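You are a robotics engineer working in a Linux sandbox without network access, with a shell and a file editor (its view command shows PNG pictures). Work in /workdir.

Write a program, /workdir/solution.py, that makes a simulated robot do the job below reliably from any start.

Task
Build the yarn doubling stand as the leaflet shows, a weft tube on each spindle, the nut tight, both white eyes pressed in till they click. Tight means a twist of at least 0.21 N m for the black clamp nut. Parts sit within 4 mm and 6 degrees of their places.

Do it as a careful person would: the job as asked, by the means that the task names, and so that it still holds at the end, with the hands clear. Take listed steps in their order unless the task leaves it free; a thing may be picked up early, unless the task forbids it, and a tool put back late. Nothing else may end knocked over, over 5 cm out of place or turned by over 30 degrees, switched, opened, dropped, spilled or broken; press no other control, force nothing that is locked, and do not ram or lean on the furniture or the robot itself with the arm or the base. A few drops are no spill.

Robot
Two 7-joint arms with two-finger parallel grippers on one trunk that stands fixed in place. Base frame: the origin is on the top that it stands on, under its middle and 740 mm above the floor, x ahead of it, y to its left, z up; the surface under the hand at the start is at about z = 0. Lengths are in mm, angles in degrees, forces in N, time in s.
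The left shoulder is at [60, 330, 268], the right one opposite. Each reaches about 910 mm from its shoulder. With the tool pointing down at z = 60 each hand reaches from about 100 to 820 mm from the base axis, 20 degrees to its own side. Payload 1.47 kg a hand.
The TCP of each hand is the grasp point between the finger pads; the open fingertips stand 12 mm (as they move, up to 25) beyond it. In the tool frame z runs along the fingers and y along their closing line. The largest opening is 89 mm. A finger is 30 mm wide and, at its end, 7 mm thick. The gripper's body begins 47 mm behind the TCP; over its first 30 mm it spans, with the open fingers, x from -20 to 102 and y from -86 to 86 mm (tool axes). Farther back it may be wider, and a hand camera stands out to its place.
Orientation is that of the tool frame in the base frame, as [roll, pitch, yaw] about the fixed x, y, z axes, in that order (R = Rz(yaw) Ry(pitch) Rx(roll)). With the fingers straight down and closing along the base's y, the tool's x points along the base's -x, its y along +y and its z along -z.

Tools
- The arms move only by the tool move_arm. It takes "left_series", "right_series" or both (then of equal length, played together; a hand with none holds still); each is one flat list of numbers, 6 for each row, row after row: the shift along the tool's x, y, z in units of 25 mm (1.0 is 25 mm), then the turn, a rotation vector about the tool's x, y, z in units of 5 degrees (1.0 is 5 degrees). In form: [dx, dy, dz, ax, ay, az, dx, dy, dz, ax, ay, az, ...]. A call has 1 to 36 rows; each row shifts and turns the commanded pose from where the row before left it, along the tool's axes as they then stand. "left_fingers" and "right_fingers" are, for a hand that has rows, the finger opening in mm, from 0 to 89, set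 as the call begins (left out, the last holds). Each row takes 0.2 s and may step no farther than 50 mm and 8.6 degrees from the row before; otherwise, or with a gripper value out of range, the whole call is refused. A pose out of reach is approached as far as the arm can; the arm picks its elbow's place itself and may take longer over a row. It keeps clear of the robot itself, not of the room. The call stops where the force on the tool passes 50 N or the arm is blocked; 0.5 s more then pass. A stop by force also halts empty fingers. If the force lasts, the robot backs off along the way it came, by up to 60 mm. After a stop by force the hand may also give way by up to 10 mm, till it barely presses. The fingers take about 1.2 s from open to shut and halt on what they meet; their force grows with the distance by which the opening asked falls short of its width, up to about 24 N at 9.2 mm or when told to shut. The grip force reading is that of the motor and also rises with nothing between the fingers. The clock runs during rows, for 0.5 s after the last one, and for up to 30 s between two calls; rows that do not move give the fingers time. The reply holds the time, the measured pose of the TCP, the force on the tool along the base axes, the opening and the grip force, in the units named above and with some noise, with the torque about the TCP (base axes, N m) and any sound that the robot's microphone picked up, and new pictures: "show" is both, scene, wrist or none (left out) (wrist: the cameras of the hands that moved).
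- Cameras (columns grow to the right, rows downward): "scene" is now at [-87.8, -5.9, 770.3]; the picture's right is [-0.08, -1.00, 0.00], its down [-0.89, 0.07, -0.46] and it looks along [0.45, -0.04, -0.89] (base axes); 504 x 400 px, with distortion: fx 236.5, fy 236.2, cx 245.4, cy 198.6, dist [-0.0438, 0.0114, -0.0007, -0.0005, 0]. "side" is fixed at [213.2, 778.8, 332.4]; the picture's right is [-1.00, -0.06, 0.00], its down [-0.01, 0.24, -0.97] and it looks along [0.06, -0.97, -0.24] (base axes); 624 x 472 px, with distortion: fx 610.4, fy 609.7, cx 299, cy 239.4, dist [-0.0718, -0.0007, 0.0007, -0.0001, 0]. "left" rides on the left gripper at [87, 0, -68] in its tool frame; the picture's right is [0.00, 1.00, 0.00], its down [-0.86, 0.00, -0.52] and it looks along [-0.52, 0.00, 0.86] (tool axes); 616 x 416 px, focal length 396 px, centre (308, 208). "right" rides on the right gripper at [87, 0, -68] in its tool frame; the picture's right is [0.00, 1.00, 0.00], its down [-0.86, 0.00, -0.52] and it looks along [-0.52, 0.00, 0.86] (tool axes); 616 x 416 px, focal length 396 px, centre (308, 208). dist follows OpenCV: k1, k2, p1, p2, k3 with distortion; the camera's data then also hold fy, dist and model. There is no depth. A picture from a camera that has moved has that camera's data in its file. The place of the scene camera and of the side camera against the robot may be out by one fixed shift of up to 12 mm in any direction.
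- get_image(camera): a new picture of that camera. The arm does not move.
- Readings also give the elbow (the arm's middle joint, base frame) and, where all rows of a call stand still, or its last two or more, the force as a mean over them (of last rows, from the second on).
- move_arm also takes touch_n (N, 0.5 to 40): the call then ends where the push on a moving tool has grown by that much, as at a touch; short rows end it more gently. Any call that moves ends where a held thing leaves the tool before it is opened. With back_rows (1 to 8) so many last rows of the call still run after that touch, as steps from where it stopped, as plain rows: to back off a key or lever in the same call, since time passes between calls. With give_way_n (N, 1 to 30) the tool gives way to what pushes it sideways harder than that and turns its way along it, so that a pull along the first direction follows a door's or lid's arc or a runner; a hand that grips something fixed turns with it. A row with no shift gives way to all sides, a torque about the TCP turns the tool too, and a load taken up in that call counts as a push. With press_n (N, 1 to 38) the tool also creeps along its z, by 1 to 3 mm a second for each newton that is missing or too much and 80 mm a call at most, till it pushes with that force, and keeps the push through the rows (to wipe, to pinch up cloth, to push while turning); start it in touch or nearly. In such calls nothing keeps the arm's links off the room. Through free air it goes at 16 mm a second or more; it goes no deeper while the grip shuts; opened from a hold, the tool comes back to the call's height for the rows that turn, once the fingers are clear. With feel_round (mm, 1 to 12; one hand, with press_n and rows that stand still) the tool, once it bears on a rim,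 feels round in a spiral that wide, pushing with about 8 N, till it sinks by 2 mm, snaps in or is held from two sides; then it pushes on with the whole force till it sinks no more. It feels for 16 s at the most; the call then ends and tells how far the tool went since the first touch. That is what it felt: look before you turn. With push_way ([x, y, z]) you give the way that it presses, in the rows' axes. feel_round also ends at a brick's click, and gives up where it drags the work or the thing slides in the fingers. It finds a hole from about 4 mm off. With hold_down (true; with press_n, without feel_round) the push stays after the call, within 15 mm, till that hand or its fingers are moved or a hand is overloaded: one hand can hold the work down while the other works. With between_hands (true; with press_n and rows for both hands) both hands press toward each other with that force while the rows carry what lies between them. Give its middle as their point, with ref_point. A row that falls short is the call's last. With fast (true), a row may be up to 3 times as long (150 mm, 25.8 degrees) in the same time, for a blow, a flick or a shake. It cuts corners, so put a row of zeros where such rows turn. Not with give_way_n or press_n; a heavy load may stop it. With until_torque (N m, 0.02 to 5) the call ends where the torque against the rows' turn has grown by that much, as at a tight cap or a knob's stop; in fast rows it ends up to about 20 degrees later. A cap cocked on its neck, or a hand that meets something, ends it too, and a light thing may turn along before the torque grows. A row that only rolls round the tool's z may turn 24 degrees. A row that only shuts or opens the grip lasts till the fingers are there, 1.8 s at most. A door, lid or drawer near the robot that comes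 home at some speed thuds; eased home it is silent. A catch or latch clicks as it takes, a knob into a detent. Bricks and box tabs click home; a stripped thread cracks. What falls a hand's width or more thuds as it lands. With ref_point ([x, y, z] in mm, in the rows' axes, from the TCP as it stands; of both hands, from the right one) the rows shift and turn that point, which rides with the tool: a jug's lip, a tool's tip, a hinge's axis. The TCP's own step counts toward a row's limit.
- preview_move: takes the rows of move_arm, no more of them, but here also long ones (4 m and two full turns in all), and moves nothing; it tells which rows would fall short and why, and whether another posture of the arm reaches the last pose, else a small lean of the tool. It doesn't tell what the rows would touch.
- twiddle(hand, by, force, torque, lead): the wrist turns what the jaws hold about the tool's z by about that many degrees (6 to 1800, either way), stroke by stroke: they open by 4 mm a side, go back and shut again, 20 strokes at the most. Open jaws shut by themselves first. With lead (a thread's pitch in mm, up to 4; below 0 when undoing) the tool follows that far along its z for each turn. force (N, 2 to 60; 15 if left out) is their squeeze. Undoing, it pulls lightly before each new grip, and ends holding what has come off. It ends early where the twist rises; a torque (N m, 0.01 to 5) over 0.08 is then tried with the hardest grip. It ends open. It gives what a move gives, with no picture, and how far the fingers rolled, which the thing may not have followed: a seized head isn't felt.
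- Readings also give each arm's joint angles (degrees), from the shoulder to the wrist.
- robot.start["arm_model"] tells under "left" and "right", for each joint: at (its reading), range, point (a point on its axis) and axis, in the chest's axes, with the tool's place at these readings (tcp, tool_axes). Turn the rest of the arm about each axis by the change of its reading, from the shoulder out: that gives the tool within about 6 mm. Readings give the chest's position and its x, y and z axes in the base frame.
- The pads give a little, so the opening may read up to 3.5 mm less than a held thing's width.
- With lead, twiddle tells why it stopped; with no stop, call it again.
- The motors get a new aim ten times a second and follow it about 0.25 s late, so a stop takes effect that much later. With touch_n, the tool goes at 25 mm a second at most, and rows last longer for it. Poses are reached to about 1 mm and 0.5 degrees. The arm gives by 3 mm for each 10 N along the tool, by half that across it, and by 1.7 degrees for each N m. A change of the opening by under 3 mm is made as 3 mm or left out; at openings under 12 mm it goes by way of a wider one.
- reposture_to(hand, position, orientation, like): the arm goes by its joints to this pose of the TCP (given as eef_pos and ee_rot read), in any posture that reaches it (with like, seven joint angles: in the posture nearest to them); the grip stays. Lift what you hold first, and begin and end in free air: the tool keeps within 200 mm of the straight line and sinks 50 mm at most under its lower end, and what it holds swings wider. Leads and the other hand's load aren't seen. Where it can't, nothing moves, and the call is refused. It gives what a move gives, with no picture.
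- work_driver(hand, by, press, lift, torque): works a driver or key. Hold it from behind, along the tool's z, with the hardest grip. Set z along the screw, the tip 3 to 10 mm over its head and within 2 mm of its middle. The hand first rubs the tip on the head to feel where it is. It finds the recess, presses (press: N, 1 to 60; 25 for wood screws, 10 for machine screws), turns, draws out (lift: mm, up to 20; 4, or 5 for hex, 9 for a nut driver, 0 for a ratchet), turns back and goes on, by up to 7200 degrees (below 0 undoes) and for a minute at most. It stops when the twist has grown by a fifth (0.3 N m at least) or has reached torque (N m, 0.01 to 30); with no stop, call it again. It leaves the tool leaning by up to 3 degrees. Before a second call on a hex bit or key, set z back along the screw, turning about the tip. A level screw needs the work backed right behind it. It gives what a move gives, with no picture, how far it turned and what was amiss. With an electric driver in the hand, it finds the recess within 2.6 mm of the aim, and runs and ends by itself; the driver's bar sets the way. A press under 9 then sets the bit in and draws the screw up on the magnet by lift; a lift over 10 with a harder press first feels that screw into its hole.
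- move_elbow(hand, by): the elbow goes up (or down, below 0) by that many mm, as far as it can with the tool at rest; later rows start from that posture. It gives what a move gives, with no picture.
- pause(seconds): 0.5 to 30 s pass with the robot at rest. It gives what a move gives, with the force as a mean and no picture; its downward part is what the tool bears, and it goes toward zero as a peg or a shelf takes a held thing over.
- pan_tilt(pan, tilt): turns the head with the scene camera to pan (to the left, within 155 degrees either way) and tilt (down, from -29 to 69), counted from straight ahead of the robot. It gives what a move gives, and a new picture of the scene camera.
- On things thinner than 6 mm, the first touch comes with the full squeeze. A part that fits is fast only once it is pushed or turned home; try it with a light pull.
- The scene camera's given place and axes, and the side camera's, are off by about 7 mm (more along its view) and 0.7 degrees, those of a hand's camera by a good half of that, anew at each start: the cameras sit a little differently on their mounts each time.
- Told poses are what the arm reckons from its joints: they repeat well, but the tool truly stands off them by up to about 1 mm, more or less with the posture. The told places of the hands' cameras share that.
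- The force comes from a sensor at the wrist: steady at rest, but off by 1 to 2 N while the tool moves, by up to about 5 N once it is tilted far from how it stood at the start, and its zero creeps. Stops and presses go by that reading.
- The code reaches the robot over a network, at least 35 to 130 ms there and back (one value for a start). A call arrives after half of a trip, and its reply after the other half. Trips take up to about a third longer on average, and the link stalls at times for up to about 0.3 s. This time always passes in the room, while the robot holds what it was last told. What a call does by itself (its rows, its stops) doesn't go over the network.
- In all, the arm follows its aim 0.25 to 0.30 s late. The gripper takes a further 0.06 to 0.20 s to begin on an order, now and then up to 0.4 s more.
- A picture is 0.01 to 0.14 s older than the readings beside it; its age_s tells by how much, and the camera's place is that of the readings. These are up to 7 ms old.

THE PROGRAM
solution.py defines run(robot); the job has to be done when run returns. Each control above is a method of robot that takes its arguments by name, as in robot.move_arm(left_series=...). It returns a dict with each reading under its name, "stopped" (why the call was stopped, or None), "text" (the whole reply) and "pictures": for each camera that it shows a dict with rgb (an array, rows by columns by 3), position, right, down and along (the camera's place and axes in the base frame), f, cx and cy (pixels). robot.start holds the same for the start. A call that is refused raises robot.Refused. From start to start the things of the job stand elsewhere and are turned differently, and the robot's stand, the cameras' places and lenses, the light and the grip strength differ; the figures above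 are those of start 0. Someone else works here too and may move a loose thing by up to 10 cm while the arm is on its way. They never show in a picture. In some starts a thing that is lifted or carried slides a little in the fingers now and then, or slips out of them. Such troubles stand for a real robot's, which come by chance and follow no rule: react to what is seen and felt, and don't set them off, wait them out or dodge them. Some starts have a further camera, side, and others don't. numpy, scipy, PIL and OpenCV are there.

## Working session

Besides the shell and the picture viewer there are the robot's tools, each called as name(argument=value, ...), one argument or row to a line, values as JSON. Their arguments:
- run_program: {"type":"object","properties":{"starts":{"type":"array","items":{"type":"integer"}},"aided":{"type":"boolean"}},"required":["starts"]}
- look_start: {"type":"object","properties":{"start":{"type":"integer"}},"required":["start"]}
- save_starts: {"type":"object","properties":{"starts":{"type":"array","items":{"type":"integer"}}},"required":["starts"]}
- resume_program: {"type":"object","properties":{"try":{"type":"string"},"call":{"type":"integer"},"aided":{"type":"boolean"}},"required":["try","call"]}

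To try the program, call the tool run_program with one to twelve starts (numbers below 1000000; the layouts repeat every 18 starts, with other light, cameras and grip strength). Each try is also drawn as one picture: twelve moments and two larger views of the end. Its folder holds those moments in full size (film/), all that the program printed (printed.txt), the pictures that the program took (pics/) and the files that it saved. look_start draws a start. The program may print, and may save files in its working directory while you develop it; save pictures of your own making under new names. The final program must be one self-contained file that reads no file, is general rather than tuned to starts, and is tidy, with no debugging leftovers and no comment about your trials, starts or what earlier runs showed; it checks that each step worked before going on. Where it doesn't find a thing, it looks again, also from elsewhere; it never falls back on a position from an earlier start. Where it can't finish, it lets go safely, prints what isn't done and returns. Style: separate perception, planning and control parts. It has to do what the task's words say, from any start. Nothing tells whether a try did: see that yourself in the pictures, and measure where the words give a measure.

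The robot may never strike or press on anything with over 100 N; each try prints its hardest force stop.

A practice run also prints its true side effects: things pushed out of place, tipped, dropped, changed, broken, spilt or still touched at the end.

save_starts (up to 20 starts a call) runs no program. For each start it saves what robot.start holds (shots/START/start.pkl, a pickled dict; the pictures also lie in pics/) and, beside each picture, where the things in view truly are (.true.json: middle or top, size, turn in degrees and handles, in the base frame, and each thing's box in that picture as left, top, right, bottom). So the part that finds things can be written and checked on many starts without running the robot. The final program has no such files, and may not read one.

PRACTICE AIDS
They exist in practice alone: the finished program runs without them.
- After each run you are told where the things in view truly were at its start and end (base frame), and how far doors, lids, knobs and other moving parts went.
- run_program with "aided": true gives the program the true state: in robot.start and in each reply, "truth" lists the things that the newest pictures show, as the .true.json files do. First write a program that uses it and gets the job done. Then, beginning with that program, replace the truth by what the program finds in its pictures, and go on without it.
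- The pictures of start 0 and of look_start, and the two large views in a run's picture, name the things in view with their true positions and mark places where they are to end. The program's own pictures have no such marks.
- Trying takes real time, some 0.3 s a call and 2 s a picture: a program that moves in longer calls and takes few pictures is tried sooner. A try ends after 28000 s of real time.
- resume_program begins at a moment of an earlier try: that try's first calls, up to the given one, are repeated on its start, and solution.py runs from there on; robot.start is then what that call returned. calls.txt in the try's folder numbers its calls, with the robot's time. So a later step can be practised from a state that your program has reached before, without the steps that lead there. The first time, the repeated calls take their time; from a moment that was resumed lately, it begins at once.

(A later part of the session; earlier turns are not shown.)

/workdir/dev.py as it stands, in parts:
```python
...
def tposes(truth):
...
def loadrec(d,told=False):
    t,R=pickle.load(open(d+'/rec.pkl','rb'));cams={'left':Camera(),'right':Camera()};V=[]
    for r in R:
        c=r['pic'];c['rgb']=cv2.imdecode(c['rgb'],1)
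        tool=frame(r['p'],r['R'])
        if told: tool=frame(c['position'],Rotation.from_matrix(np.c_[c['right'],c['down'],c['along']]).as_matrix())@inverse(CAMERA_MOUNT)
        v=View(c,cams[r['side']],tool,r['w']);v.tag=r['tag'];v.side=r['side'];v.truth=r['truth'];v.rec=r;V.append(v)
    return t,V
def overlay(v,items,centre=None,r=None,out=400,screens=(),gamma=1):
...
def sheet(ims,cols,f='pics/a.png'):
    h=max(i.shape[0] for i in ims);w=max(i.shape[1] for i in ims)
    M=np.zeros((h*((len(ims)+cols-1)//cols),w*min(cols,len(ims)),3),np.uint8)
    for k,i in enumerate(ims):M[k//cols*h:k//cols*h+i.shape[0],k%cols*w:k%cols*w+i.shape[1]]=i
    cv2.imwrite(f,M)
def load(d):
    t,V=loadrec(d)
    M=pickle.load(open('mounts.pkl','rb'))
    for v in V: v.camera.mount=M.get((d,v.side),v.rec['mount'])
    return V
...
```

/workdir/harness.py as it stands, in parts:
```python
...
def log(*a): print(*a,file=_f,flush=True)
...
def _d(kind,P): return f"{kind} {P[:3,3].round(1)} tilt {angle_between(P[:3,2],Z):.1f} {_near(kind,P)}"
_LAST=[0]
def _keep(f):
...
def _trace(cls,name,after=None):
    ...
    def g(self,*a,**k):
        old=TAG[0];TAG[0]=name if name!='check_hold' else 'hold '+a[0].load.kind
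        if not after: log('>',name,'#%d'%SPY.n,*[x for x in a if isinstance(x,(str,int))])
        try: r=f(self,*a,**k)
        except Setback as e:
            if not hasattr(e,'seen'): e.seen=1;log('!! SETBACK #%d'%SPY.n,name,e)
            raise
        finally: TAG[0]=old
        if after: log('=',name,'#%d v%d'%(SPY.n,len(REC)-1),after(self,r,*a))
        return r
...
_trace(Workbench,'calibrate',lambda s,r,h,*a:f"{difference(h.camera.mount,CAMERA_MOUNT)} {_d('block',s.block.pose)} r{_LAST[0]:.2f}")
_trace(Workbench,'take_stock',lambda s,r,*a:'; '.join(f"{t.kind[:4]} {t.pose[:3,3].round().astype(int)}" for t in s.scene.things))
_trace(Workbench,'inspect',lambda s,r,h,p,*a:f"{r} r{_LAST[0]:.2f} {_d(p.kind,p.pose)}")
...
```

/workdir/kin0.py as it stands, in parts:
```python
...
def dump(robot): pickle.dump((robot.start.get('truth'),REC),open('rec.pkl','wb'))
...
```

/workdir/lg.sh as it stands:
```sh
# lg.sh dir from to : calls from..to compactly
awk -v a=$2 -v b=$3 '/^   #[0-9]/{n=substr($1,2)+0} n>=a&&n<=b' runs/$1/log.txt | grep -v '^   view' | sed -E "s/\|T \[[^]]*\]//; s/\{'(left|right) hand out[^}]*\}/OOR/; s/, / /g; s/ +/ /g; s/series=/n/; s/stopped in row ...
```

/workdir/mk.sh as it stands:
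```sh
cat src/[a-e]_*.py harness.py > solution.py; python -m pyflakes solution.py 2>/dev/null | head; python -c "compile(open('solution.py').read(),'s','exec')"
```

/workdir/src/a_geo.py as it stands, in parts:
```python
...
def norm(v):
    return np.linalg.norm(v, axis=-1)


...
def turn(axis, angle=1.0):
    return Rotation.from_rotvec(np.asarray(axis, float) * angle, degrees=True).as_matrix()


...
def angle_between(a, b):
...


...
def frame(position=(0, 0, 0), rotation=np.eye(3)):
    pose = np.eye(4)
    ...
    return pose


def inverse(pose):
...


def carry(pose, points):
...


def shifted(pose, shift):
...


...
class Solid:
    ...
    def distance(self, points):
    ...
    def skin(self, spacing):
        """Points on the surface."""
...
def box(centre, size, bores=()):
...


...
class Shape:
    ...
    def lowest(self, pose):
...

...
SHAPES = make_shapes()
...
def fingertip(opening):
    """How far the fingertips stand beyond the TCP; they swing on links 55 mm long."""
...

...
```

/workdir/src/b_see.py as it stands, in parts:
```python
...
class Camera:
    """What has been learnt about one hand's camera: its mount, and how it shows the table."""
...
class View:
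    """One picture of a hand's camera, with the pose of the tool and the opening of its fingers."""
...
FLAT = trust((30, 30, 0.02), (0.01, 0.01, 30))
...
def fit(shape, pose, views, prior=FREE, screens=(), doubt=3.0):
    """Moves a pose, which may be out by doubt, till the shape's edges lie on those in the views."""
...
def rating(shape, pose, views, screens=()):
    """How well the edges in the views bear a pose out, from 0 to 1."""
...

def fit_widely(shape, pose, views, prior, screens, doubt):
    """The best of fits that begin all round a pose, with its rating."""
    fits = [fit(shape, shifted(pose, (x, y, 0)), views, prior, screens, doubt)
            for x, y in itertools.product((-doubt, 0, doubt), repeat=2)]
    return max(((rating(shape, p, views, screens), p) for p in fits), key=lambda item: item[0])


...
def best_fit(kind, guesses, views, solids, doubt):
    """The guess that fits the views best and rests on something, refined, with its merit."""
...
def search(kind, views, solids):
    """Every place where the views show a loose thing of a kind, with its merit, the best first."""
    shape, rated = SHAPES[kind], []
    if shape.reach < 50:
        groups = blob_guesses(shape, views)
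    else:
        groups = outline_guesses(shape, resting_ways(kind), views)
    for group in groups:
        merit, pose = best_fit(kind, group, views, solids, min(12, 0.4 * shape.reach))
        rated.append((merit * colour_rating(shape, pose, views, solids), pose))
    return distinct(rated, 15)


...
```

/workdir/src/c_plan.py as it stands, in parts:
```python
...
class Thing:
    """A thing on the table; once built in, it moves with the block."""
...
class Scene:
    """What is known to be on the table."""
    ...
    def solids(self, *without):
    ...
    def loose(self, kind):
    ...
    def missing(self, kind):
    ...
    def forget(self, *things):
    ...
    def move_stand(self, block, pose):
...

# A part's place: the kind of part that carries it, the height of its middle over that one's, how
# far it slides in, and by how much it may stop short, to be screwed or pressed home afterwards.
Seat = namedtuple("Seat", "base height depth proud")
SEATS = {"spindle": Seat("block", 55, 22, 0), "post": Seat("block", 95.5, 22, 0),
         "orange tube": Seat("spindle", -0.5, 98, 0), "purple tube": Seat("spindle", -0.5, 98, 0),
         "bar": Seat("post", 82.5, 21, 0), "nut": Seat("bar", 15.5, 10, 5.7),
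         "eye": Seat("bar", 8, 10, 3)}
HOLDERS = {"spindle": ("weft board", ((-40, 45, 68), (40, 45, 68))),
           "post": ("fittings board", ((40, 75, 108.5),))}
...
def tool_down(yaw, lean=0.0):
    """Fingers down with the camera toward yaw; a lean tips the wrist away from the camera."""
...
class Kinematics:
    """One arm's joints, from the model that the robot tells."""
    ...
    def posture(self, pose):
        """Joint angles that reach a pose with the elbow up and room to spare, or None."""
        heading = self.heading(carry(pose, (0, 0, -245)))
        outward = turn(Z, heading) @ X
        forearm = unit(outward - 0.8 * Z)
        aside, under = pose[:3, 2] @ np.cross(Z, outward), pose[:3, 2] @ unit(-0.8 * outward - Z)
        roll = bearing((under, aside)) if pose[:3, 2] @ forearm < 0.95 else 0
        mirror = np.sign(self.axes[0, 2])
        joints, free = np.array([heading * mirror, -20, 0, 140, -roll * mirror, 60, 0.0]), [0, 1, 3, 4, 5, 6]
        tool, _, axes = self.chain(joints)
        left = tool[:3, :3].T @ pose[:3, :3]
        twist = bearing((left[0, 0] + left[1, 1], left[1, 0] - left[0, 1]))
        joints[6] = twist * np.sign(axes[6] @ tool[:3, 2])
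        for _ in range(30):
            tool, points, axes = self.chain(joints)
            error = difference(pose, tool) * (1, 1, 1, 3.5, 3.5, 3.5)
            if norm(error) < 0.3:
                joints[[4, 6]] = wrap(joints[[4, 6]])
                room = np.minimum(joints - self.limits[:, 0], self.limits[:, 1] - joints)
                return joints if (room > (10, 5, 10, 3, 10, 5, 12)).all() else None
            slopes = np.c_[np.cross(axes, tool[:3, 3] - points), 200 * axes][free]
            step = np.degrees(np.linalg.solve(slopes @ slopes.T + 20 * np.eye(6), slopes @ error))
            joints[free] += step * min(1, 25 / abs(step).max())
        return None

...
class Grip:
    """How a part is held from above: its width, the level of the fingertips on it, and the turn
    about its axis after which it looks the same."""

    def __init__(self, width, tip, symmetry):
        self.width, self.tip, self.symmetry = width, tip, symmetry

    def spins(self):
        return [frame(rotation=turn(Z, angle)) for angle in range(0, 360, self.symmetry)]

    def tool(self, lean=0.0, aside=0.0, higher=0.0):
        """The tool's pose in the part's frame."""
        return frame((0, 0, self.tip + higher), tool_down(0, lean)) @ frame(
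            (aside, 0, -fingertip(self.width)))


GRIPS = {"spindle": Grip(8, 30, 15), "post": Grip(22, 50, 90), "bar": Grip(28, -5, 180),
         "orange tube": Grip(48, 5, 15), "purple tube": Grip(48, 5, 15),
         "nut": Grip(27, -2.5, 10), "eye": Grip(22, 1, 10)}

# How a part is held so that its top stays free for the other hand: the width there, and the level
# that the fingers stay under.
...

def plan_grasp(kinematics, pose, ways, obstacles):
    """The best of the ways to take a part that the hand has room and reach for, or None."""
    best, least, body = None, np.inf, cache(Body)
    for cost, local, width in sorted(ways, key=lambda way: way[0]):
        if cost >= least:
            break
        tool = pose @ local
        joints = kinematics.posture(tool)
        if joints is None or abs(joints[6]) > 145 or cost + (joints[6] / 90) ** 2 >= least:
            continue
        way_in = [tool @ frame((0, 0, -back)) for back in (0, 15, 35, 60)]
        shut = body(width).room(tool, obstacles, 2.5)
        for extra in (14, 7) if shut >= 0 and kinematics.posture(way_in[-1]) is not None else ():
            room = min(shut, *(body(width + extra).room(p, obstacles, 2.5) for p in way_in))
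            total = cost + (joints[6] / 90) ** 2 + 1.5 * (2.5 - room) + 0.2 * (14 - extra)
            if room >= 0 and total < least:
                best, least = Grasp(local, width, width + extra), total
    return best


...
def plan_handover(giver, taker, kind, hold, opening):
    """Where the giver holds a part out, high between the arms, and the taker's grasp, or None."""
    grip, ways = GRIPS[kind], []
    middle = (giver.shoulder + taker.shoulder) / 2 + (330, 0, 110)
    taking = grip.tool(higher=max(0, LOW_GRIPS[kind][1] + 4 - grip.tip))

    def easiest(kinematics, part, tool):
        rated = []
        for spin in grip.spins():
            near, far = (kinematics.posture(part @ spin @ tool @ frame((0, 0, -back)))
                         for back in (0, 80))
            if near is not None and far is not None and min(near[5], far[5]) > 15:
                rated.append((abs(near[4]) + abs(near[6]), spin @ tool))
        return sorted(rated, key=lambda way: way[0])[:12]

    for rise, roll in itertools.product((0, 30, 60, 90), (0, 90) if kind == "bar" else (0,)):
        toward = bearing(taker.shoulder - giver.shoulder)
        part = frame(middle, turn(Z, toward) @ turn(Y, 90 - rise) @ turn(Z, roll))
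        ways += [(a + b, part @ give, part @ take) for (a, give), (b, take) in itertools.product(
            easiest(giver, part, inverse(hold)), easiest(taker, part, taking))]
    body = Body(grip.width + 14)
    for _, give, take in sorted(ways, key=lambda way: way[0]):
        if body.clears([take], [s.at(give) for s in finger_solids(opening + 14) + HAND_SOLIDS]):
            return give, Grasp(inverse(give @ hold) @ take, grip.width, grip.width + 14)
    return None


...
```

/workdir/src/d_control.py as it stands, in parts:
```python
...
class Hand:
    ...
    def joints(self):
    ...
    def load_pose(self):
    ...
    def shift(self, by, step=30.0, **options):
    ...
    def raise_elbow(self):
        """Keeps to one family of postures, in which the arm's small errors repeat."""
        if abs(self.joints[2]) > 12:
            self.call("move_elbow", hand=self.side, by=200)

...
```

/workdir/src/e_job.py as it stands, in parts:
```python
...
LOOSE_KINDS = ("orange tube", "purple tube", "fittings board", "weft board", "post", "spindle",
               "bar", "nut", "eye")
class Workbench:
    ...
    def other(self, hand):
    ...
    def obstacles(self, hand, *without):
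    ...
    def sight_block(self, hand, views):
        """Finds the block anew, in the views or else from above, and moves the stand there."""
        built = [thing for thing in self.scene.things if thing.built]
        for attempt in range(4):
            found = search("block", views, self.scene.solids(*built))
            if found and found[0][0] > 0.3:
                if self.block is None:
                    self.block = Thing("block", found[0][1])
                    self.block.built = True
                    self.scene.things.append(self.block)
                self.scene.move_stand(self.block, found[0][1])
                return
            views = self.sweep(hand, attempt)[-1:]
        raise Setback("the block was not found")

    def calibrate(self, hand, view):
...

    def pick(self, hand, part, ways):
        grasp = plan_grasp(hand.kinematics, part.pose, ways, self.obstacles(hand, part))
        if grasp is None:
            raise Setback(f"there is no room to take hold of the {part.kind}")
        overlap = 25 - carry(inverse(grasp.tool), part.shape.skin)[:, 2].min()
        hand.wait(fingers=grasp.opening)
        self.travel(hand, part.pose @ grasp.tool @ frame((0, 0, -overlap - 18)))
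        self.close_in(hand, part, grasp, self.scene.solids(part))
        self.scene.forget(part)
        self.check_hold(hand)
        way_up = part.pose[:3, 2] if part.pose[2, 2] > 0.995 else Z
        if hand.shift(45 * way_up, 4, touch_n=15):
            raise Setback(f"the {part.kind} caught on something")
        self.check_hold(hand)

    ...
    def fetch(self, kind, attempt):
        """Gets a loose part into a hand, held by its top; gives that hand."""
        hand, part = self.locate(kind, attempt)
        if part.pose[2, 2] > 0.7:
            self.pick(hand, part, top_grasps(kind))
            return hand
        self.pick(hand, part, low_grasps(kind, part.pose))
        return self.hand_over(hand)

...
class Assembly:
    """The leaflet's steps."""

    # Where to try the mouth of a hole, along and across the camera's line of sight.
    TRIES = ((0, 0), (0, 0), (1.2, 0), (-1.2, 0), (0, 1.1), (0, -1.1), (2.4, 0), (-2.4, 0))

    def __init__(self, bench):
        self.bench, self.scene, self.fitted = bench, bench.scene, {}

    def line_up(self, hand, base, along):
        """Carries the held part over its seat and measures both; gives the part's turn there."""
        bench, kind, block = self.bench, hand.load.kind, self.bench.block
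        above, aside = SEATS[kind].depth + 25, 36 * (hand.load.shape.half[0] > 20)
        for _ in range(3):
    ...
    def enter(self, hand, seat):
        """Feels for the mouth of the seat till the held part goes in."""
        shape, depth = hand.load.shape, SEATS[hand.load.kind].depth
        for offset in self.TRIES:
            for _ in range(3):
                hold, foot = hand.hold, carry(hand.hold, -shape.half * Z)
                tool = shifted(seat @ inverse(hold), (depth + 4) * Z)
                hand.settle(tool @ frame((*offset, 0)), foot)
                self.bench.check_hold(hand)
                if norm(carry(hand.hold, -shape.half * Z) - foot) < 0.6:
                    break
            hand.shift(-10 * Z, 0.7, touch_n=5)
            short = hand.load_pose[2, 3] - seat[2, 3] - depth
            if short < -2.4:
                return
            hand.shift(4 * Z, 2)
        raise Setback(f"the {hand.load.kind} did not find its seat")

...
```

```bash
cd /workdir && cat > sv.py <<'E'
# sv.py dir:view[,view..] ... : shows views; held part overlaid; z suffix zooms
exec(open('dev.py').read())
ims=[]
for a in sys.argv[2:]:
    d,l=a.split(':');t,R=pickle.load(open(glob.glob('runs/'+d)[-1]+'/rec.pkl','rb'))
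    for i in l.split(','):
        r=R[int(i.rstrip('z'))];c=dict(r['pic']);c['rgb']=cv2.imdecode(c['rgb'],1);cam=Camera();cam.mount=r['mount'];v=View(c,cam,frame(r['p'],r['R']),r['w'])
        it=[(SHAPES[r['tag'][5:]],v.tool@r['hold'])] if 'hold' in r else [(SHAPES[k],P) for k,P in r.get('show',[])]
        im=overlay(v,it,it[0][1][:3,3] if it else carry(v.tool,(0,0,55)),max(it[0][0].reach*1.1,28) if it else 45,330,gamma=.7) if i[-1]=='z' else overlay(v,it,out=490,gamma=.8)
        cv2.putText(im,i,(3,14),0,.5,(0,255,255));ims.append(im)
sheet(ims,int(sys.argv[1]))
E
python sv.py 4 011_start35:112z,113z,114z 011_start40:104z; grep -E 'SETBACK|inspect.*eye' runs/011_start40/log.txt | cut -c1-150; grep -E '^(=|>)' runs/011_start35/log.txt | grep -A100 'install.*bar' | grep -E 'enter|push_home|confirm|tighten|click' | cut -c1-150;  grep -E 'twiddle|heard' runs/011_start35/log.txt | cut -d'|' -f1 | cut -c1-220
```

```text
= inspect #332 v84 True r0.66 eye [ 352.7 -319.7   17.3] tilt 1.9 err [0.7 0.3 1.3] tilt 0
= inspect #386 v95 False r0.03 eye [ 236.6 -342.5    9.5] tilt 176.1 err [ 64.6 -68.5  -0.5] tilt 180
= inspect #410 v103 True r0.80 eye [ 171.5 -273.7   10.7] tilt 179.4 err [-0.5  0.3  0.7] tilt 180
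!! SETBACK #421 close_in the fingers did not get hold of the eye
= inspect #430 v106 True r0.79 eye [ 170.8 -271.    10.8] tilt 179.8 err [-0.2  1.   0.8] tilt 180
!! SETBACK #440 close_in the fingers did not get hold of the eye
= inspect #449 v109 True r0.78 eye [ 170.3 -272.5   10.6] tilt 179.7 err [-0.7  0.5  0.6] tilt 180
!! SETBACK #460 close_in the fingers did not get hold of the eye
= inspect #470 v112 True r0.79 eye [ 169.7 -273.1   10.7] tilt 179.6 err [-0.3  0.9  0.7] tilt 180
!! SETBACK #480 close_in the fingers did not get hold of the eye
= inspect #489 v115 True r0.74 eye [ 168.1 -273.2   10.7] tilt 178.5 err [-0.9  0.8  0.7] tilt 180
!! SETBACK #501 close_in the fingers did not get hold of the eye
= enter #286 v72 [-0.4 -0.1 12.9] F[-0.1  0.6 -0.3]
= push_home #291 v72 [1.3 1.9 1.1] F[-1.  -0.5 10.2]
= confirm #301 v74 r0.83 [-0.4 -0.   0.2 -0.3 -0.3 -1.9] bar [301.5 -30.2 195. ] tilt 0.5 err [ 0.5 -0.2  0. ] tilt 0
= enter #374 v96 [0.5 0.3 6.1] F[-0.3  0.2  0.8]
= push_home #375 v96 [0.8 0.7 6.1] F[0.2 0.1 0.5]
> tighten #375
= confirm #390 v98 r0.78 [ 0.1 -0.3 -0.1 -0.2  0.2  0. ] nut [301.4 -30.5 210.4] tilt 0.3 err [ 0.4 -0.5  0.4] tilt 0
= enter #414 v105 [0.4 0.4 3.3] F[0.  0.6 0. ]
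= push_home #415 v105 [1.7 1.6 0.4] F[0.7 1.  2. ]
= confirm #425 v107 r0.80 [ 1.1 -1.7  1.8 -0.5  0.3  0. ] eye [357.8  25.5 204.7] tilt 0.6 err [ 0.8 -0.5  0.7] tilt 0
> click_in #425
= confirm #447 v109 r0.78 [ 1.2 -1.5  0.6 -0.4  0.2 -0. ] eye [357.8  25.7 203.5] tilt 0.4 err [-0.2 -0.3  0.5] tilt 0
   #376 750.8 r twiddle by=900 lead=1.0 torque=0.32 force=15 [303.3, -29.6, 237.0] F [0.1, 0.4, -0.1] w 39.2  {'fingers rolled': 900.0, 'strokes': 6} 
   #378 814.0 r twiddle by=900 lead=1.0 torque=0.32 force=15 [301.5, -31.2, 233.4] F [0.2, 0.6, 0.0] w 39.2  {'fingers rolled': 900.0, 'strokes': 6} 
   #380 860.1 r twiddle by=900 lead=1.0 torque=0.32 force=15 [301.1, -30.6, 232.7] F [0.1, 0.7, -0.1] w 39.2 the twist at the wrist rose to the torque asked for {'fingers rolled': 383.0, 'strokes': 5} 
   #382 873.6 r twiddle by=900 lead=1.0 torque=0.32 force=15 [301.4, -30.1, 232.3] F [0.0, 0.6, 0.0] w 39.2 the twist at the wrist rose to the torque asked for {'fingers rolled': 1.0, 'strokes': 2} 
   #439 969.1 r  series=3 [360.2, 28.2, 235.5] F [4.1, 4.6, 15.9] w 0.0  {'heard': 'snap'} 
   #467 1020.2 r  series=11 [368.8, -420.3, 330.2] F [-0.6, 0.4, -0.3] w 0.0 stopped in row 11 (right hand): the held thing left the tool {'heard': 'thud'} 
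```

View /workdir/pics/a.png

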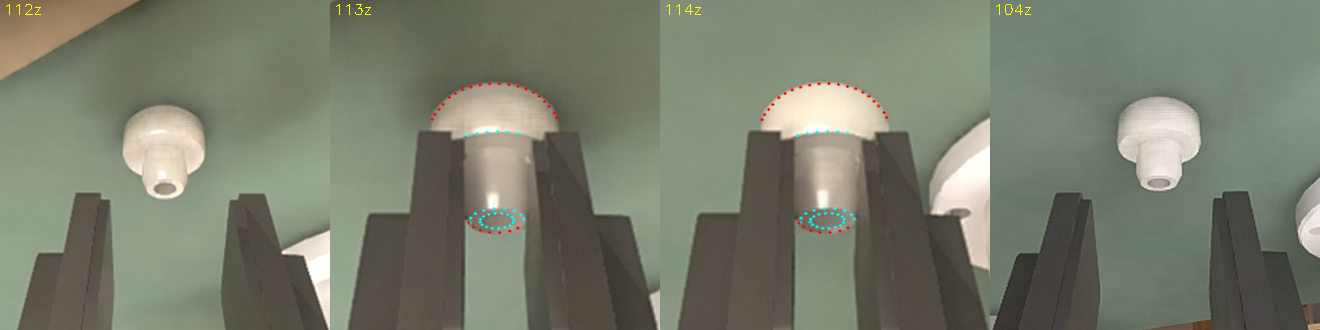

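```bash
cd /workdir && sh lg.sh 011_start35 286 292 150; grep -E '^(=|>)' runs/011_start35/log.txt | grep -A30 'install.*nut' | head -17 | grep -v check_hold| cut -c1-130; grep 'inspect.*eye' runs/011_start35/log.txt | tail -2;  grep -E '^(=|>)' runs/011_start40/log.txt | grep -A100 'install.*bar' | grep -E 'enter|push_home|confirm' | cut -c1-150 | head -9
```

```text
 #286 530.3 r touch_n=5 n15 [301.2 -30.5 226.3] F [-0.1 0.6 -0.3] w 28.1 [179.9 -1.1 45.7] [ 26 -18 23 135 8 62 -1]
= enter #286 v72 [-0.4 -0.1 12.9] F[-0.1 0.6 -0.3]
 #287 531.7 r touch_n=7 n16 [302.2 -29.9 225.4] F [-0.2 0.4 0.5] w 28.1 STOP 4: touch [179.9 -1.1 45.7] [ 26 -18 23 135 8 61 -1]
 #288 532.5 r n1 [301.8 -30.0 227.0] F [-0.1 0.4 -0.6] w 28.1 [179.9 -1.1 47.8] [ 26 -18 23 134 8 62 -3]
 #289 534.3 r touch_n=10 n16 [301.8 -29.0 225.2] F [-0.2 0.3 0.3] w 28.1 STOP 6: touch [179.8 -1.6 47.7] [ 26 -18 23 135 8 61 -3]
 #290 535.1 r n1 [301.4 -30.7 226.7] F [-0.4 0.2 -0.9] w 28.1 [179.9 -0.9 44.0] [ 26 -18 23 134 8 62 0]
 #291 538.9 r touch_n=12 n16 [302.9 -28.5 214.5] F [-1.0 -0.5 10.2] w 28.1 [179.9 -1.2 44.1] [ 26 -17 24 136 8 59 1]
= push_home #291 v72 [1.3 1.9 1.1] F[-1. -0.5 10.2]
 #292 540.5 r fingers=41.1 n1 [303.0 -28.5 214.7] F [-0.1 0.3 0.1] w 41.6 [179.9 -1.2 44.1] [ 26 -17 24 136 8 59 1]
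> install #301 nut 0 0
> survey #301 0
> sight_block #321
= take_stock #347 v89 bloc [302 -26  17]; spin [246 -84  73]; spin [357  31  73]; purp [246 -83  73]; oran [356  33  73]; post [30
= take_stock #347 v89 bloc [302 -26  17]; spin [246 -84  73]; spin [357  31  73]; purp [246 -83  73]; oran [356  33  73]; post [30
= take_stock #347 v89 bloc [302 -26  17]; spin [246 -84  73]; spin [357  31  73]; purp [246 -83  73]; oran [356  33  73]; post [30
= inspect #351 v91 True r0.82 nut [ 446.  -268.9   14.2] tilt 0.5 err [-0.  -0.9  0.2] tilt 0
> pick #351
= close_in #360 v92 r0.75 lean 0 open 14 nut [ 446.3 -269.    14.2] tilt 0.5 err [ 0.3 -1.   0.2] tilt 0
= line_up #366 v95 r0.83 bar [301.4 -30.3 195. ] tilt 0.5 err [ 0.4 -0.3 -0. ] tilt 0
= enter #374 v96 [0.5 0.3 6.1] F[-0.3  0.2  0.8]
= push_home #375 v96 [0.8 0.7 6.1] F[0.2 0.1 0.5]
> tighten #375
= inspect #533 v135 True r0.75 eye [ 481.4 -372.4   10.5] tilt 89.9 err [-0.6 -1.4  0.5] tilt 90
= inspect #541 v137 True r0.83 eye [ 481.5 -372.5   10.9] tilt 90.2 err [-0.5 -1.5  0.9] tilt 90
= enter #277 v71 [-0.   0.2 13.8] F[ 0.1  0.1 -0.5]
= push_home #278 v71 [ 0.8 -0.  -0.6] F[-0.4  0.2  0.7]
= confirm #286 v73 r0.86 [0.1 0.4 0.  0.2 0.2 0.2] bar [302.4 -34.1 195.3] tilt 0.3 err [-0.6  0.9  0.3] tilt 0
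= enter #312 v80 [0.1 0.1 6.2] F[-0.5 -0.1  4.2]
= push_home #313 v80 [0.1 0.3 6.2] F[0.  0.1 0.9]
= confirm #328 v82 r0.92 [-0.4 -0.4 -0.3 -0.1  0.4  0. ] nut [302.1 -34.4 210.7] tilt 0.4 err [-0.9  1.6  0.7] tilt 0
= enter #351 v89 [-0.1  0.2  3.4] F[0.3 0.3 0.2]
= push_home #352 v89 [0.5 1.5 0.8] F[-0.1  0.7  1.8]
= confirm #362 v91 r0.84 [ 0.7  0.1  0.8 -0.8  0.3 -0. ] eye [258.5  32.9 204.7] tilt 0.8 err [-1.5  0.9  0.7] tilt 0
```

```bash
cd /workdir && python - <<'E'
s=open('src/c_plan.py').read()
a=s.index('# How a part is held so that its top');b=s.index('def plan_grasp')
s=s[:a]+'''# How a part is held so that its top stays free for the other hand: the width there, and the levels
# between which the pads may lie.
LOW_GRIPS = {"spindle": (8, -55, 12), "post": (22, -95, 15), "orange tube": (48, -34, 1),
             "purple tube": (48, -34, 1), "bar": (28, -95, -28), "nut": (27, -3.5, 2),
             "eye": (11.4, -8.5, 0)}

Grasp = namedtuple("Grasp", "tool width opening")       # the tool's pose is in the part's frame


def purchase(tool, width, low, high):
    """How much of a part's axis between two levels surely lies between the pads."""
    points = carry(inverse(tool), np.arange(low, high, 0.25)[:, None] * Z)
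    return 0.25 * ((abs(points[:, 0]) < 13) & (points[:, 2] < fingertip(width) - 1)).sum()


def top_grasps(kind):
    """Ways to take a standing part by its top: cost, the tool's pose in its frame, width."""
    grip = GRIPS[kind]
    asides = (0, -4, 4, -8, 8, -11, 11) + ((-18, 18, -28, 28) if kind == "bar" else ())
    for lean, aside, higher in itertools.product(range(-48, 49, 8), asides, (-4, -2, 0, 2, 4)):
        tool = grip.tool(lean, aside, higher)
        held = 8 if kind == "bar" else purchase(tool, grip.width, grip.tip, grip.top)
        cost = 0.6 * abs(lean) + 0.5 * abs(aside + 0.25 * lean) + 1.5 * abs(higher) + 30 / (held + 0.1)
        if held > 3:
            yield from ((cost, spin @ tool, grip.width) for spin in grip.spins())


def low_grasps(kind, pose):
    """Ways to take a part that lies or stands on its head, to hand it over."""
    axes, (_, low, high) = frame(rotation=turn(Y, 90 if kind == "bar" else 0)), LOW_GRIPS[kind]
    for angle, lean, aside in itertools.product(range(0, 360, min(GRIPS[kind].symmetry, 90)),
                                                range(50, 311, 10), (0, -6, 6, -11, 11)):
        width = 16 if kind == "bar" and angle % 180 else LOW_GRIPS[kind][0]
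        slant = pose[2, :3] @ axes[:3, :3] @ tool_down(angle, lean)
        if slant[2] > -0.64:
            continue
        across = abs(np.sin(np.radians(lean)))
        beyond = min(width / 2 - 0.8, 6) * (across > 0.7)
        tool = frame(rotation=tool_down(angle, lean)) @ frame((aside, 0, beyond - fingertip(width)))
        pad = carry(tool, box((0, 0, fingertip(width) - 20), (30, 0, 40)).skin(1))
        top = pad[norm(pad[:, :2]) < SHAPES[kind].half[1], 2].max()
        tool = shifted(tool, (high - 0.6 - across ** 2 - top) * Z)
        held = purchase(tool, width, low, high)
        if held > 3:
            yield 20 * norm(slant[:2]) + 20 * abs(slant[1]) + 80 / held, axes @ tool, width


'''+s[b:]
s=s.replace('''    """How a part is held from above: its width, the level of the fingertips on it, and the turn
    about its axis after which it looks the same."""

    def __init__(self, width, tip, symmetry):
        self.width, self.tip, self.symmetry = width, tip, symmetry
''','''    """How a part is held from above: its width, the level of the fingertips on it, the level up to
    which it has that width, and the turn about its axis after which it looks the same."""

    def __init__(self, width, tip, top, symmetry):
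        self.width, self.tip, self.top, self.symmetry = width, tip, top, symmetry
''')
a=s.index('GRIPS = {');b=s.index('# How a part is held so')
s=s[:a]+'''GRIPS = {"spindle": Grip(8, 30, 58, 15), "post": Grip(22, 50, 78, 90), "bar": Grip(28, -5, 8, 180),
         "orange tube": Grip(48, 5, 34, 15), "purple tube": Grip(48, 5, 34, 15),
         "nut": Grip(27, -3.5, 7.5, 10), "eye": Grip(22, 0, 8, 10)}

'''+s[b:]
s=s.replace("LOW_GRIPS[kind][1] + 4 - grip.tip","LOW_GRIPS[kind][2] + 1 - grip.tip")
s=s.replace('''# A part's place: the kind of part that carries it, the height of its middle over that one's, how
# far it slides in, and by how much it may stop short, to be screwed or pressed home afterwards.
Seat = namedtuple("Seat", "base height depth proud")
SEATS = {"spindle": Seat("block", 55, 22, 0), "post": Seat("block", 95.5, 22, 0),
         "orange tube": Seat("spindle", -0.5, 98, 0), "purple tube": Seat("spindle", -0.5, 98, 0),
         "bar": Seat("post", 82.5, 21, 0), "nut": Seat("bar", 15.5, 10, 5.7),
         "eye": Seat("bar", 8, 10, 3)}''','''# A part's place: the kind of part that carries it, the height of its middle over that one's, how
# far it slides in, after how much of that it is surely on its way, its sideways play, and by how
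# much it may stop short, to be screwed or pressed home afterwards.
Seat = namedtuple("Seat", "base height depth mouth play proud")
SEATS = {"spindle": Seat("block", 55, 22, 4, 1.2, 0), "post": Seat("block", 95.5, 22, 4, 1.2, 0),
         "orange tube": Seat("spindle", -0.5, 98, 5, 2, 0), "bar": Seat("post", 82.5, 21, 12, 0.6, 0),
         "purple tube": Seat("spindle", -0.5, 98, 5, 2, 0), "nut": Seat("bar", 15.5, 10, 2, 0.7, 5.7),
         "eye": Seat("bar", 8, 10, 3, 1.3, 4.5)}''')
open('src/c_plan.py','w').write(s)

s=open('src/b_see.py').read()
s=s.replace('''        merit, pose = best_fit(kind, group, views, solids, min(12, 0.4 * shape.reach))
''','''        merit, pose = best_fit(kind, group, views, solids, min(12, 0.4 * shape.reach))
        if merit > 0.3:
            merit, pose = best_fit(kind, all_round(pose, 3), views, solids, 3)
''')
s=s.replace('''def fit_widely(shape, pose, views, prior, screens, doubt):
    """The best of fits that begin all round a pose, with its rating."""
    fits = [fit(shape, shifted(pose, (x, y, 0)), views, prior, screens, doubt)
            for x, y in itertools.product((-doubt, 0, doubt), repeat=2)]
''','''def all_round(pose, step):
    return [shifted(pose, (x, y, 0)) for x, y in itertools.product((-step, 0, step), repeat=2)]


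def fit_widely(shape, pose, views, prior, screens, doubt):
    """The best of fits that begin all round a pose, with its rating."""
    fits = [fit(shape, guess, views, prior, screens, doubt) for guess in all_round(pose, doubt)]
''')
open('src/b_see.py','w').write(s)
s=open('src/d_control.py').read()
s=s.replace('''        """Keeps to one family of postures, in which the arm's small errors repeat."""
        if abs(self.joints[2]) > 12:''','''        """Lifts an elbow that has drifted sideways."""
        if abs(self.joints[2]) > 35:''')
open('src/d_control.py','w').write(s)
s=open('src/e_job.py').read()
s=s.replace('''    # Where to try the mouth of a hole, along and across the camera's line of sight.
    TRIES = ((0, 0), (0, 0), (1.2, 0), (-1.2, 0), (0, 1.1), (0, -1.1), (2.4, 0), (-2.4, 0))
''','''    # Where to try a seat's mouth, in units of its play, along and across the camera's line of sight.
    TRIES = np.array([(0, 0), (1, 0), (-1, 0), (0, 1), (0, -1), (0, 0), (2, 0), (-2, 0), (1.2, 1),
                      (-1.2, -1), (1.2, -1), (-1.2, 1), (3, 0), (-3, 0)])
''')
s=s.replace('''        shape, depth = hand.load.shape, SEATS[hand.load.kind].depth
        for offset in self.TRIES:''','''        shape, (_, _, depth, mouth, play, _) = hand.load.shape, SEATS[hand.load.kind]
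        for offset in play * self.TRIES:''')
s=s.replace('''            hand.shift(-10 * Z, 0.7, touch_n=5)
            short = hand.load_pose[2, 3] - seat[2, 3] - depth
            if short < -2.4:
                return
            hand.shift(4 * Z, 2)''','''            hand.shift(-(mouth + 7) * Z, 0.7, touch_n=5)
            inside = seat[2, 3] + depth - hand.load_pose[2, 3]
            if inside > mouth:
                return
            hand.shift(max(inside + 4, 2) * Z, 2)''')
s=s.replace('''                self.scene.move_stand(self.block, found[0][1])
                return
''','''                self.scene.move_stand(self.block, found[0][1])
                self.scene.move_stand(self.block, fit_widely(self.block.shape, self.block.pose, views,
                                                             FLAT, self.scene.solids(self.block), 3)[1])
                return
''')
open('src/e_job.py','w').write(s)
E
cat > t4.py <<'E'
exec(open('dev.py').read())
import json
def layout(n):
    s=pickle.load(open('shots/%d/start.pkl'%n,'rb'));N={}
    for f in glob.glob('shots/%d/pics/*.true.json'%n):
        tp=tposes(json.load(open(f))['things'])
        for k,P,t in tp:
            if not any(norm(P[:3,3]-Q[:3,3])<3 for Q in N.get(k,[])): N.setdefault(k,[]).append(P)
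    K=[Kinematics(s,x) for x in('left','right')];sc=Scene([k.shoulder for k in K]);sc.things=[Thing(k,P) for k,l in N.items() for P in l]
    return K,sc
def plan(K,sc,t):
    i=int(t.pose[1,3]<0);up=t.pose[2,2]>.7;t0=time.time()
    g=plan_grasp(K[i],t.pose,top_grasps(t.kind) if up else low_grasps(t.kind,t.pose),sc.solids(t))
    if g is None: return 'NONE r%.0f'%norm(t.pose[:2,3]-K[i].shoulder[:2])
    r='%.0f'%angle_between((t.pose@g.tool)[:3,2],-Z)
    if not up:
        r+='/p%.0f'%purchase(g.tool,g.width,*LOW_GRIPS[t.kind][1:])
        h=plan_handover(K[i],K[1-i],t.kind,inverse(g.tool),g.width);r+='' if h else ' NOHAND'
    elif t.kind in('eye','nut'): r+='/p%.0f'%purchase(g.tool,g.width,GRIPS[t.kind].tip,GRIPS[t.kind].top)
    return r+('(%.0fs)'%(time.time()-t0) if time.time()-t0>8 else '')
if __name__=='__main__':
  if sys.argv[1]=='0':
    for n in range(18):
        K,sc=layout(n);o=[]
        for k in ('spindle','purple tube','orange tube','post','bar','nut','eye'):
            for t in sc.loose(k):
                r=plan(K,sc,t);sc.forget(t)
                if not r.startswith('0'):o.append(k[:3]+' '+r)
        print(n,*o,sep='|',end=' ; ',flush=True)
  else:
    rng=np.random.default_rng(0)
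    for k,ways in (('eye',[turn(Y,90)]),('eye',[turn(Y,180)]),('nut',[turn(Y,180),turn(Y,90)]),('spindle',[turn(Y,90)]),('post',[turn(Y,90)]),('orange tube',[turn(Y,90)]),('bar',[turn(X,90),turn(X,180)])):
        o=[]
        while len(o)<12:
            K,sc=layout(rng.integers(18));t=sc.loose(k)[0];P=frame((rng.uniform(130,480),rng.uniform(-450,450),0),turn(Z,rng.uniform(0,360))@ways[len(o)%len(ways)]);t.pose=shifted(P,-t.shape.lowest(P)*Z)
            if min(s.distance(carry(t.pose,t.shape.skin)).min() for s in sc.solids(t)[1:])>1: o.append(plan(K,sc,t))
        print(k,*o,sep='|',flush=True)
E
python t4.py 0 > o0.txt & python t4.py 1 > o1.txt; wait; cat o0.txt; echo; cat o1.txt
```

```text
0|eye 24/p7(11s) ; 1|pur 8|eye 16/p7 ; 2|eye 8/p7|eye 8/p7 ; 3|eye 16/p6(8s) ; 4|eye 10/p5 ; 5|eye 8/p7 ; 6|ora 8|eye 24/p7(18s) ; 7|bar 8 ; 8|bar 16 ; 9 ; 10|ora 8|nut 16/p10 ; 11|nut 8/p10|eye 16/p5(11s) ; 12|eye 24/p7(12s) ; 13|ora 8|eye 8/p7 ; 14|ora 16|nut 24/p10(21s)|eye 16/p7 ; 15|eye 16/p7 ; 16|pur 8|eye 16/p5(12s) ; 17|pur 8|eye 20/p6 ; 
eye|14/p3 NOHAND|0/p5|0/p5|NONE r132|10/p5|0/p5|10/p5|10/p3 NOHAND|0/p5|0/p5|0/p5|0/p5
eye|10/p5|NONE r75|0/p7|0/p7|0/p7|NONE r124|0/p7|10/p6|0/p7|0/p7|0/p7|10/p5
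nut|0/p4|NONE r145|0/p4|NONE r215|NONE r126|NONE r470|0/p4|NONE r426|0/p4|NONE r254|0/p4|NONE r372
spindle|NONE r241|NONE r337|NONE r323|NONE r163|NONE r469|NONE r217|NONE r405|NONE r83|NONE r157|NONE r278|NONE r200|NONE r269
post|20/p17|0/p26|0/p26|10/p26|0/p26|10/p26|0/p26|20/p17|0/p26|NONE r410|0/p26|20/p17
orange tube|0/p26|0/p26|0/p26|0/p26|10/p26|0/p26|15/p26|0/p26|20/p23 NOHAND|0/p26|10/p26|0/p26
bar|10/p0|0/p0|0/p0 NOHAND|NONE r385|0/p0 NOHAND|10/p0|0/p0 NOHAND|30/p27|30/p0 NOHAND|0/p0|20/p0 NOHAND|20/p0
```

```bash
cd /workdir && python - <<'E'
s=open('src/c_plan.py').read()
s=s.replace("min(width / 2 - 0.8, 6)","min(width / 2 - 1.1, 6)")
s=s.replace('''        if held > 3:
            yield 20''','''        if held > 1.5:
            yield 20''')
s=s.replace('''def plan_grasp(kinematics, pose, ways, obstacles):''','''def plan_grasp(kinematics, pose, ways, obstacles, usable=bool):''')
s=s.replace('''            if room >= 0 and total < least:
                best, least = Grasp(local, width, width + extra), total''','''            grasp = Grasp(local, width, width + extra)
            if room >= 0 and total < least - 0.2 and usable(grasp):
                best, least = grasp, total''')
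s=s.replace('''    for rise, roll in itertools.product((0, 30, 60, 90), (0, 90) if kind == "bar" else (0,)):''','''    for rise, roll in itertools.product((0, 30, 60, 90), range(0, grip.symmetry, 30)):''')
s=s.replace('''        heading = self.heading(carry(pose, (0, 0, -245)))
''','''        wrist = carry(pose, (0, 0, -245))
        if norm(wrist - self.shoulder) < 130:
            return None
        heading = self.heading(wrist)
''')
open('src/c_plan.py','w').write(s)
s=open('src/e_job.py').read()
s=s.replace('''    def pick(self, hand, part, ways):
        grasp = plan_grasp(hand.kinematics, part.pose, ways, self.obstacles(hand, part))''','''    def pick(self, hand, part, ways, usable=bool):
        grasp = plan_grasp(hand.kinematics, part.pose, ways, self.obstacles(hand, part), usable)''')
s=s.replace('''        self.pick(hand, part, low_grasps(kind, part.pose))
''','''        self.pick(hand, part, low_grasps(kind, part.pose), lambda grasp: plan_handover(
            hand.kinematics, self.other(hand).kinematics, kind, inverse(grasp.tool), grasp.width))
''')
open('src/e_job.py','w').write(s)
s=open('t4.py').read()
s=s.replace("sc.solids(t))\n    if g is None","sc.solids(t),lambda g:up or plan_handover(K[i],K[1-i],t.kind,inverse(g.tool),g.width))\n    if g is None")
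s=s.replace("  else:\n    rng","""  elif sys.argv[1]=='2':
    K,sc=layout(17)
    for t in sc.things[:]:
        if t.kind in('post','bar','nut'):sc.forget(t)
    t=sc.loose('eye')[0]
    for y in (88,-92,178,-2): t.pose=frame((481.5,-372,10.8),turn(Z,y)@turn(Y,90));print(plan(K,sc,t))
  else:
    rng""")
open('t4.py','w').write(s)
s=open('harness.py').read()
s=s.replace("        if not after: log(","        if name in('pick','let_go','survey'): SCENES[SPY.n]=([(t.kind,t.pose,t.built) for t in self.scene.things],[(x.pose,x.half,x.round) for x in self.scene.fixtures]);pickle.dump(SCENES,open('scenes.pkl','wb'))\n        if not after: log(").replace("_LAST=[0]","_LAST=[0];SCENES={}")
s=s.replace("""'; '.join(f"{t.kind[:4]} {t.pose[:3,3].round().astype(int)}" for t in s.scene.things))""","""str([k for k in LOOSE_KINDS if s.scene.missing(k)])+' '.join(f"{t.kind[:4]}{t.pose[:3,3].round().astype(int)}" for t in s.scene.things if not t.built))""")
open('harness.py','w').write(s)
E
python t4.py 2 > o0.txt & python t4.py 1 > o1.txt; wait; cat o0.txt; cat o1.txt; sh mk.sh
```

```text
0/p5
NONE r423
0/p5
20/p5
eye|14/p3|0/p5|0/p5|NONE r132|10/p5|0/p5|10/p5|10/p3|0/p5|0/p5|0/p5|0/p5
eye|10/p5|NONE r75|0/p7|0/p7|0/p7|NONE r124|0/p7|10/p6|0/p7|0/p7|0/p7|10/p5
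nut|0/p4|NONE r145|0/p4|10/p2|NONE r126|NONE r470|0/p4|0/p2|0/p4|0/p2|0/p4|0/p2
spindle|0/p26|0/p26|0/p26|NONE r163|0/p26|NONE r217|0/p26|NONE r83|NONE r157|0/p26|NONE r200|0/p26
post|20/p17|0/p26|0/p26|10/p26|0/p26|10/p26|0/p26|20/p17|0/p26|NONE r410|0/p26|20/p17
orange tube|0/p26|0/p26|0/p26|0/p26|10/p26|0/p26|15/p26|0/p26|20/p23(16s)|0/p26|10/p26|0/p26
bar|10/p0|0/p0|10/p0(16s)|NONE r385|10/p0(10s)|10/p0|10/p0(13s)|30/p27|NONE r178|0/p0|NONE r212|20/p0
```

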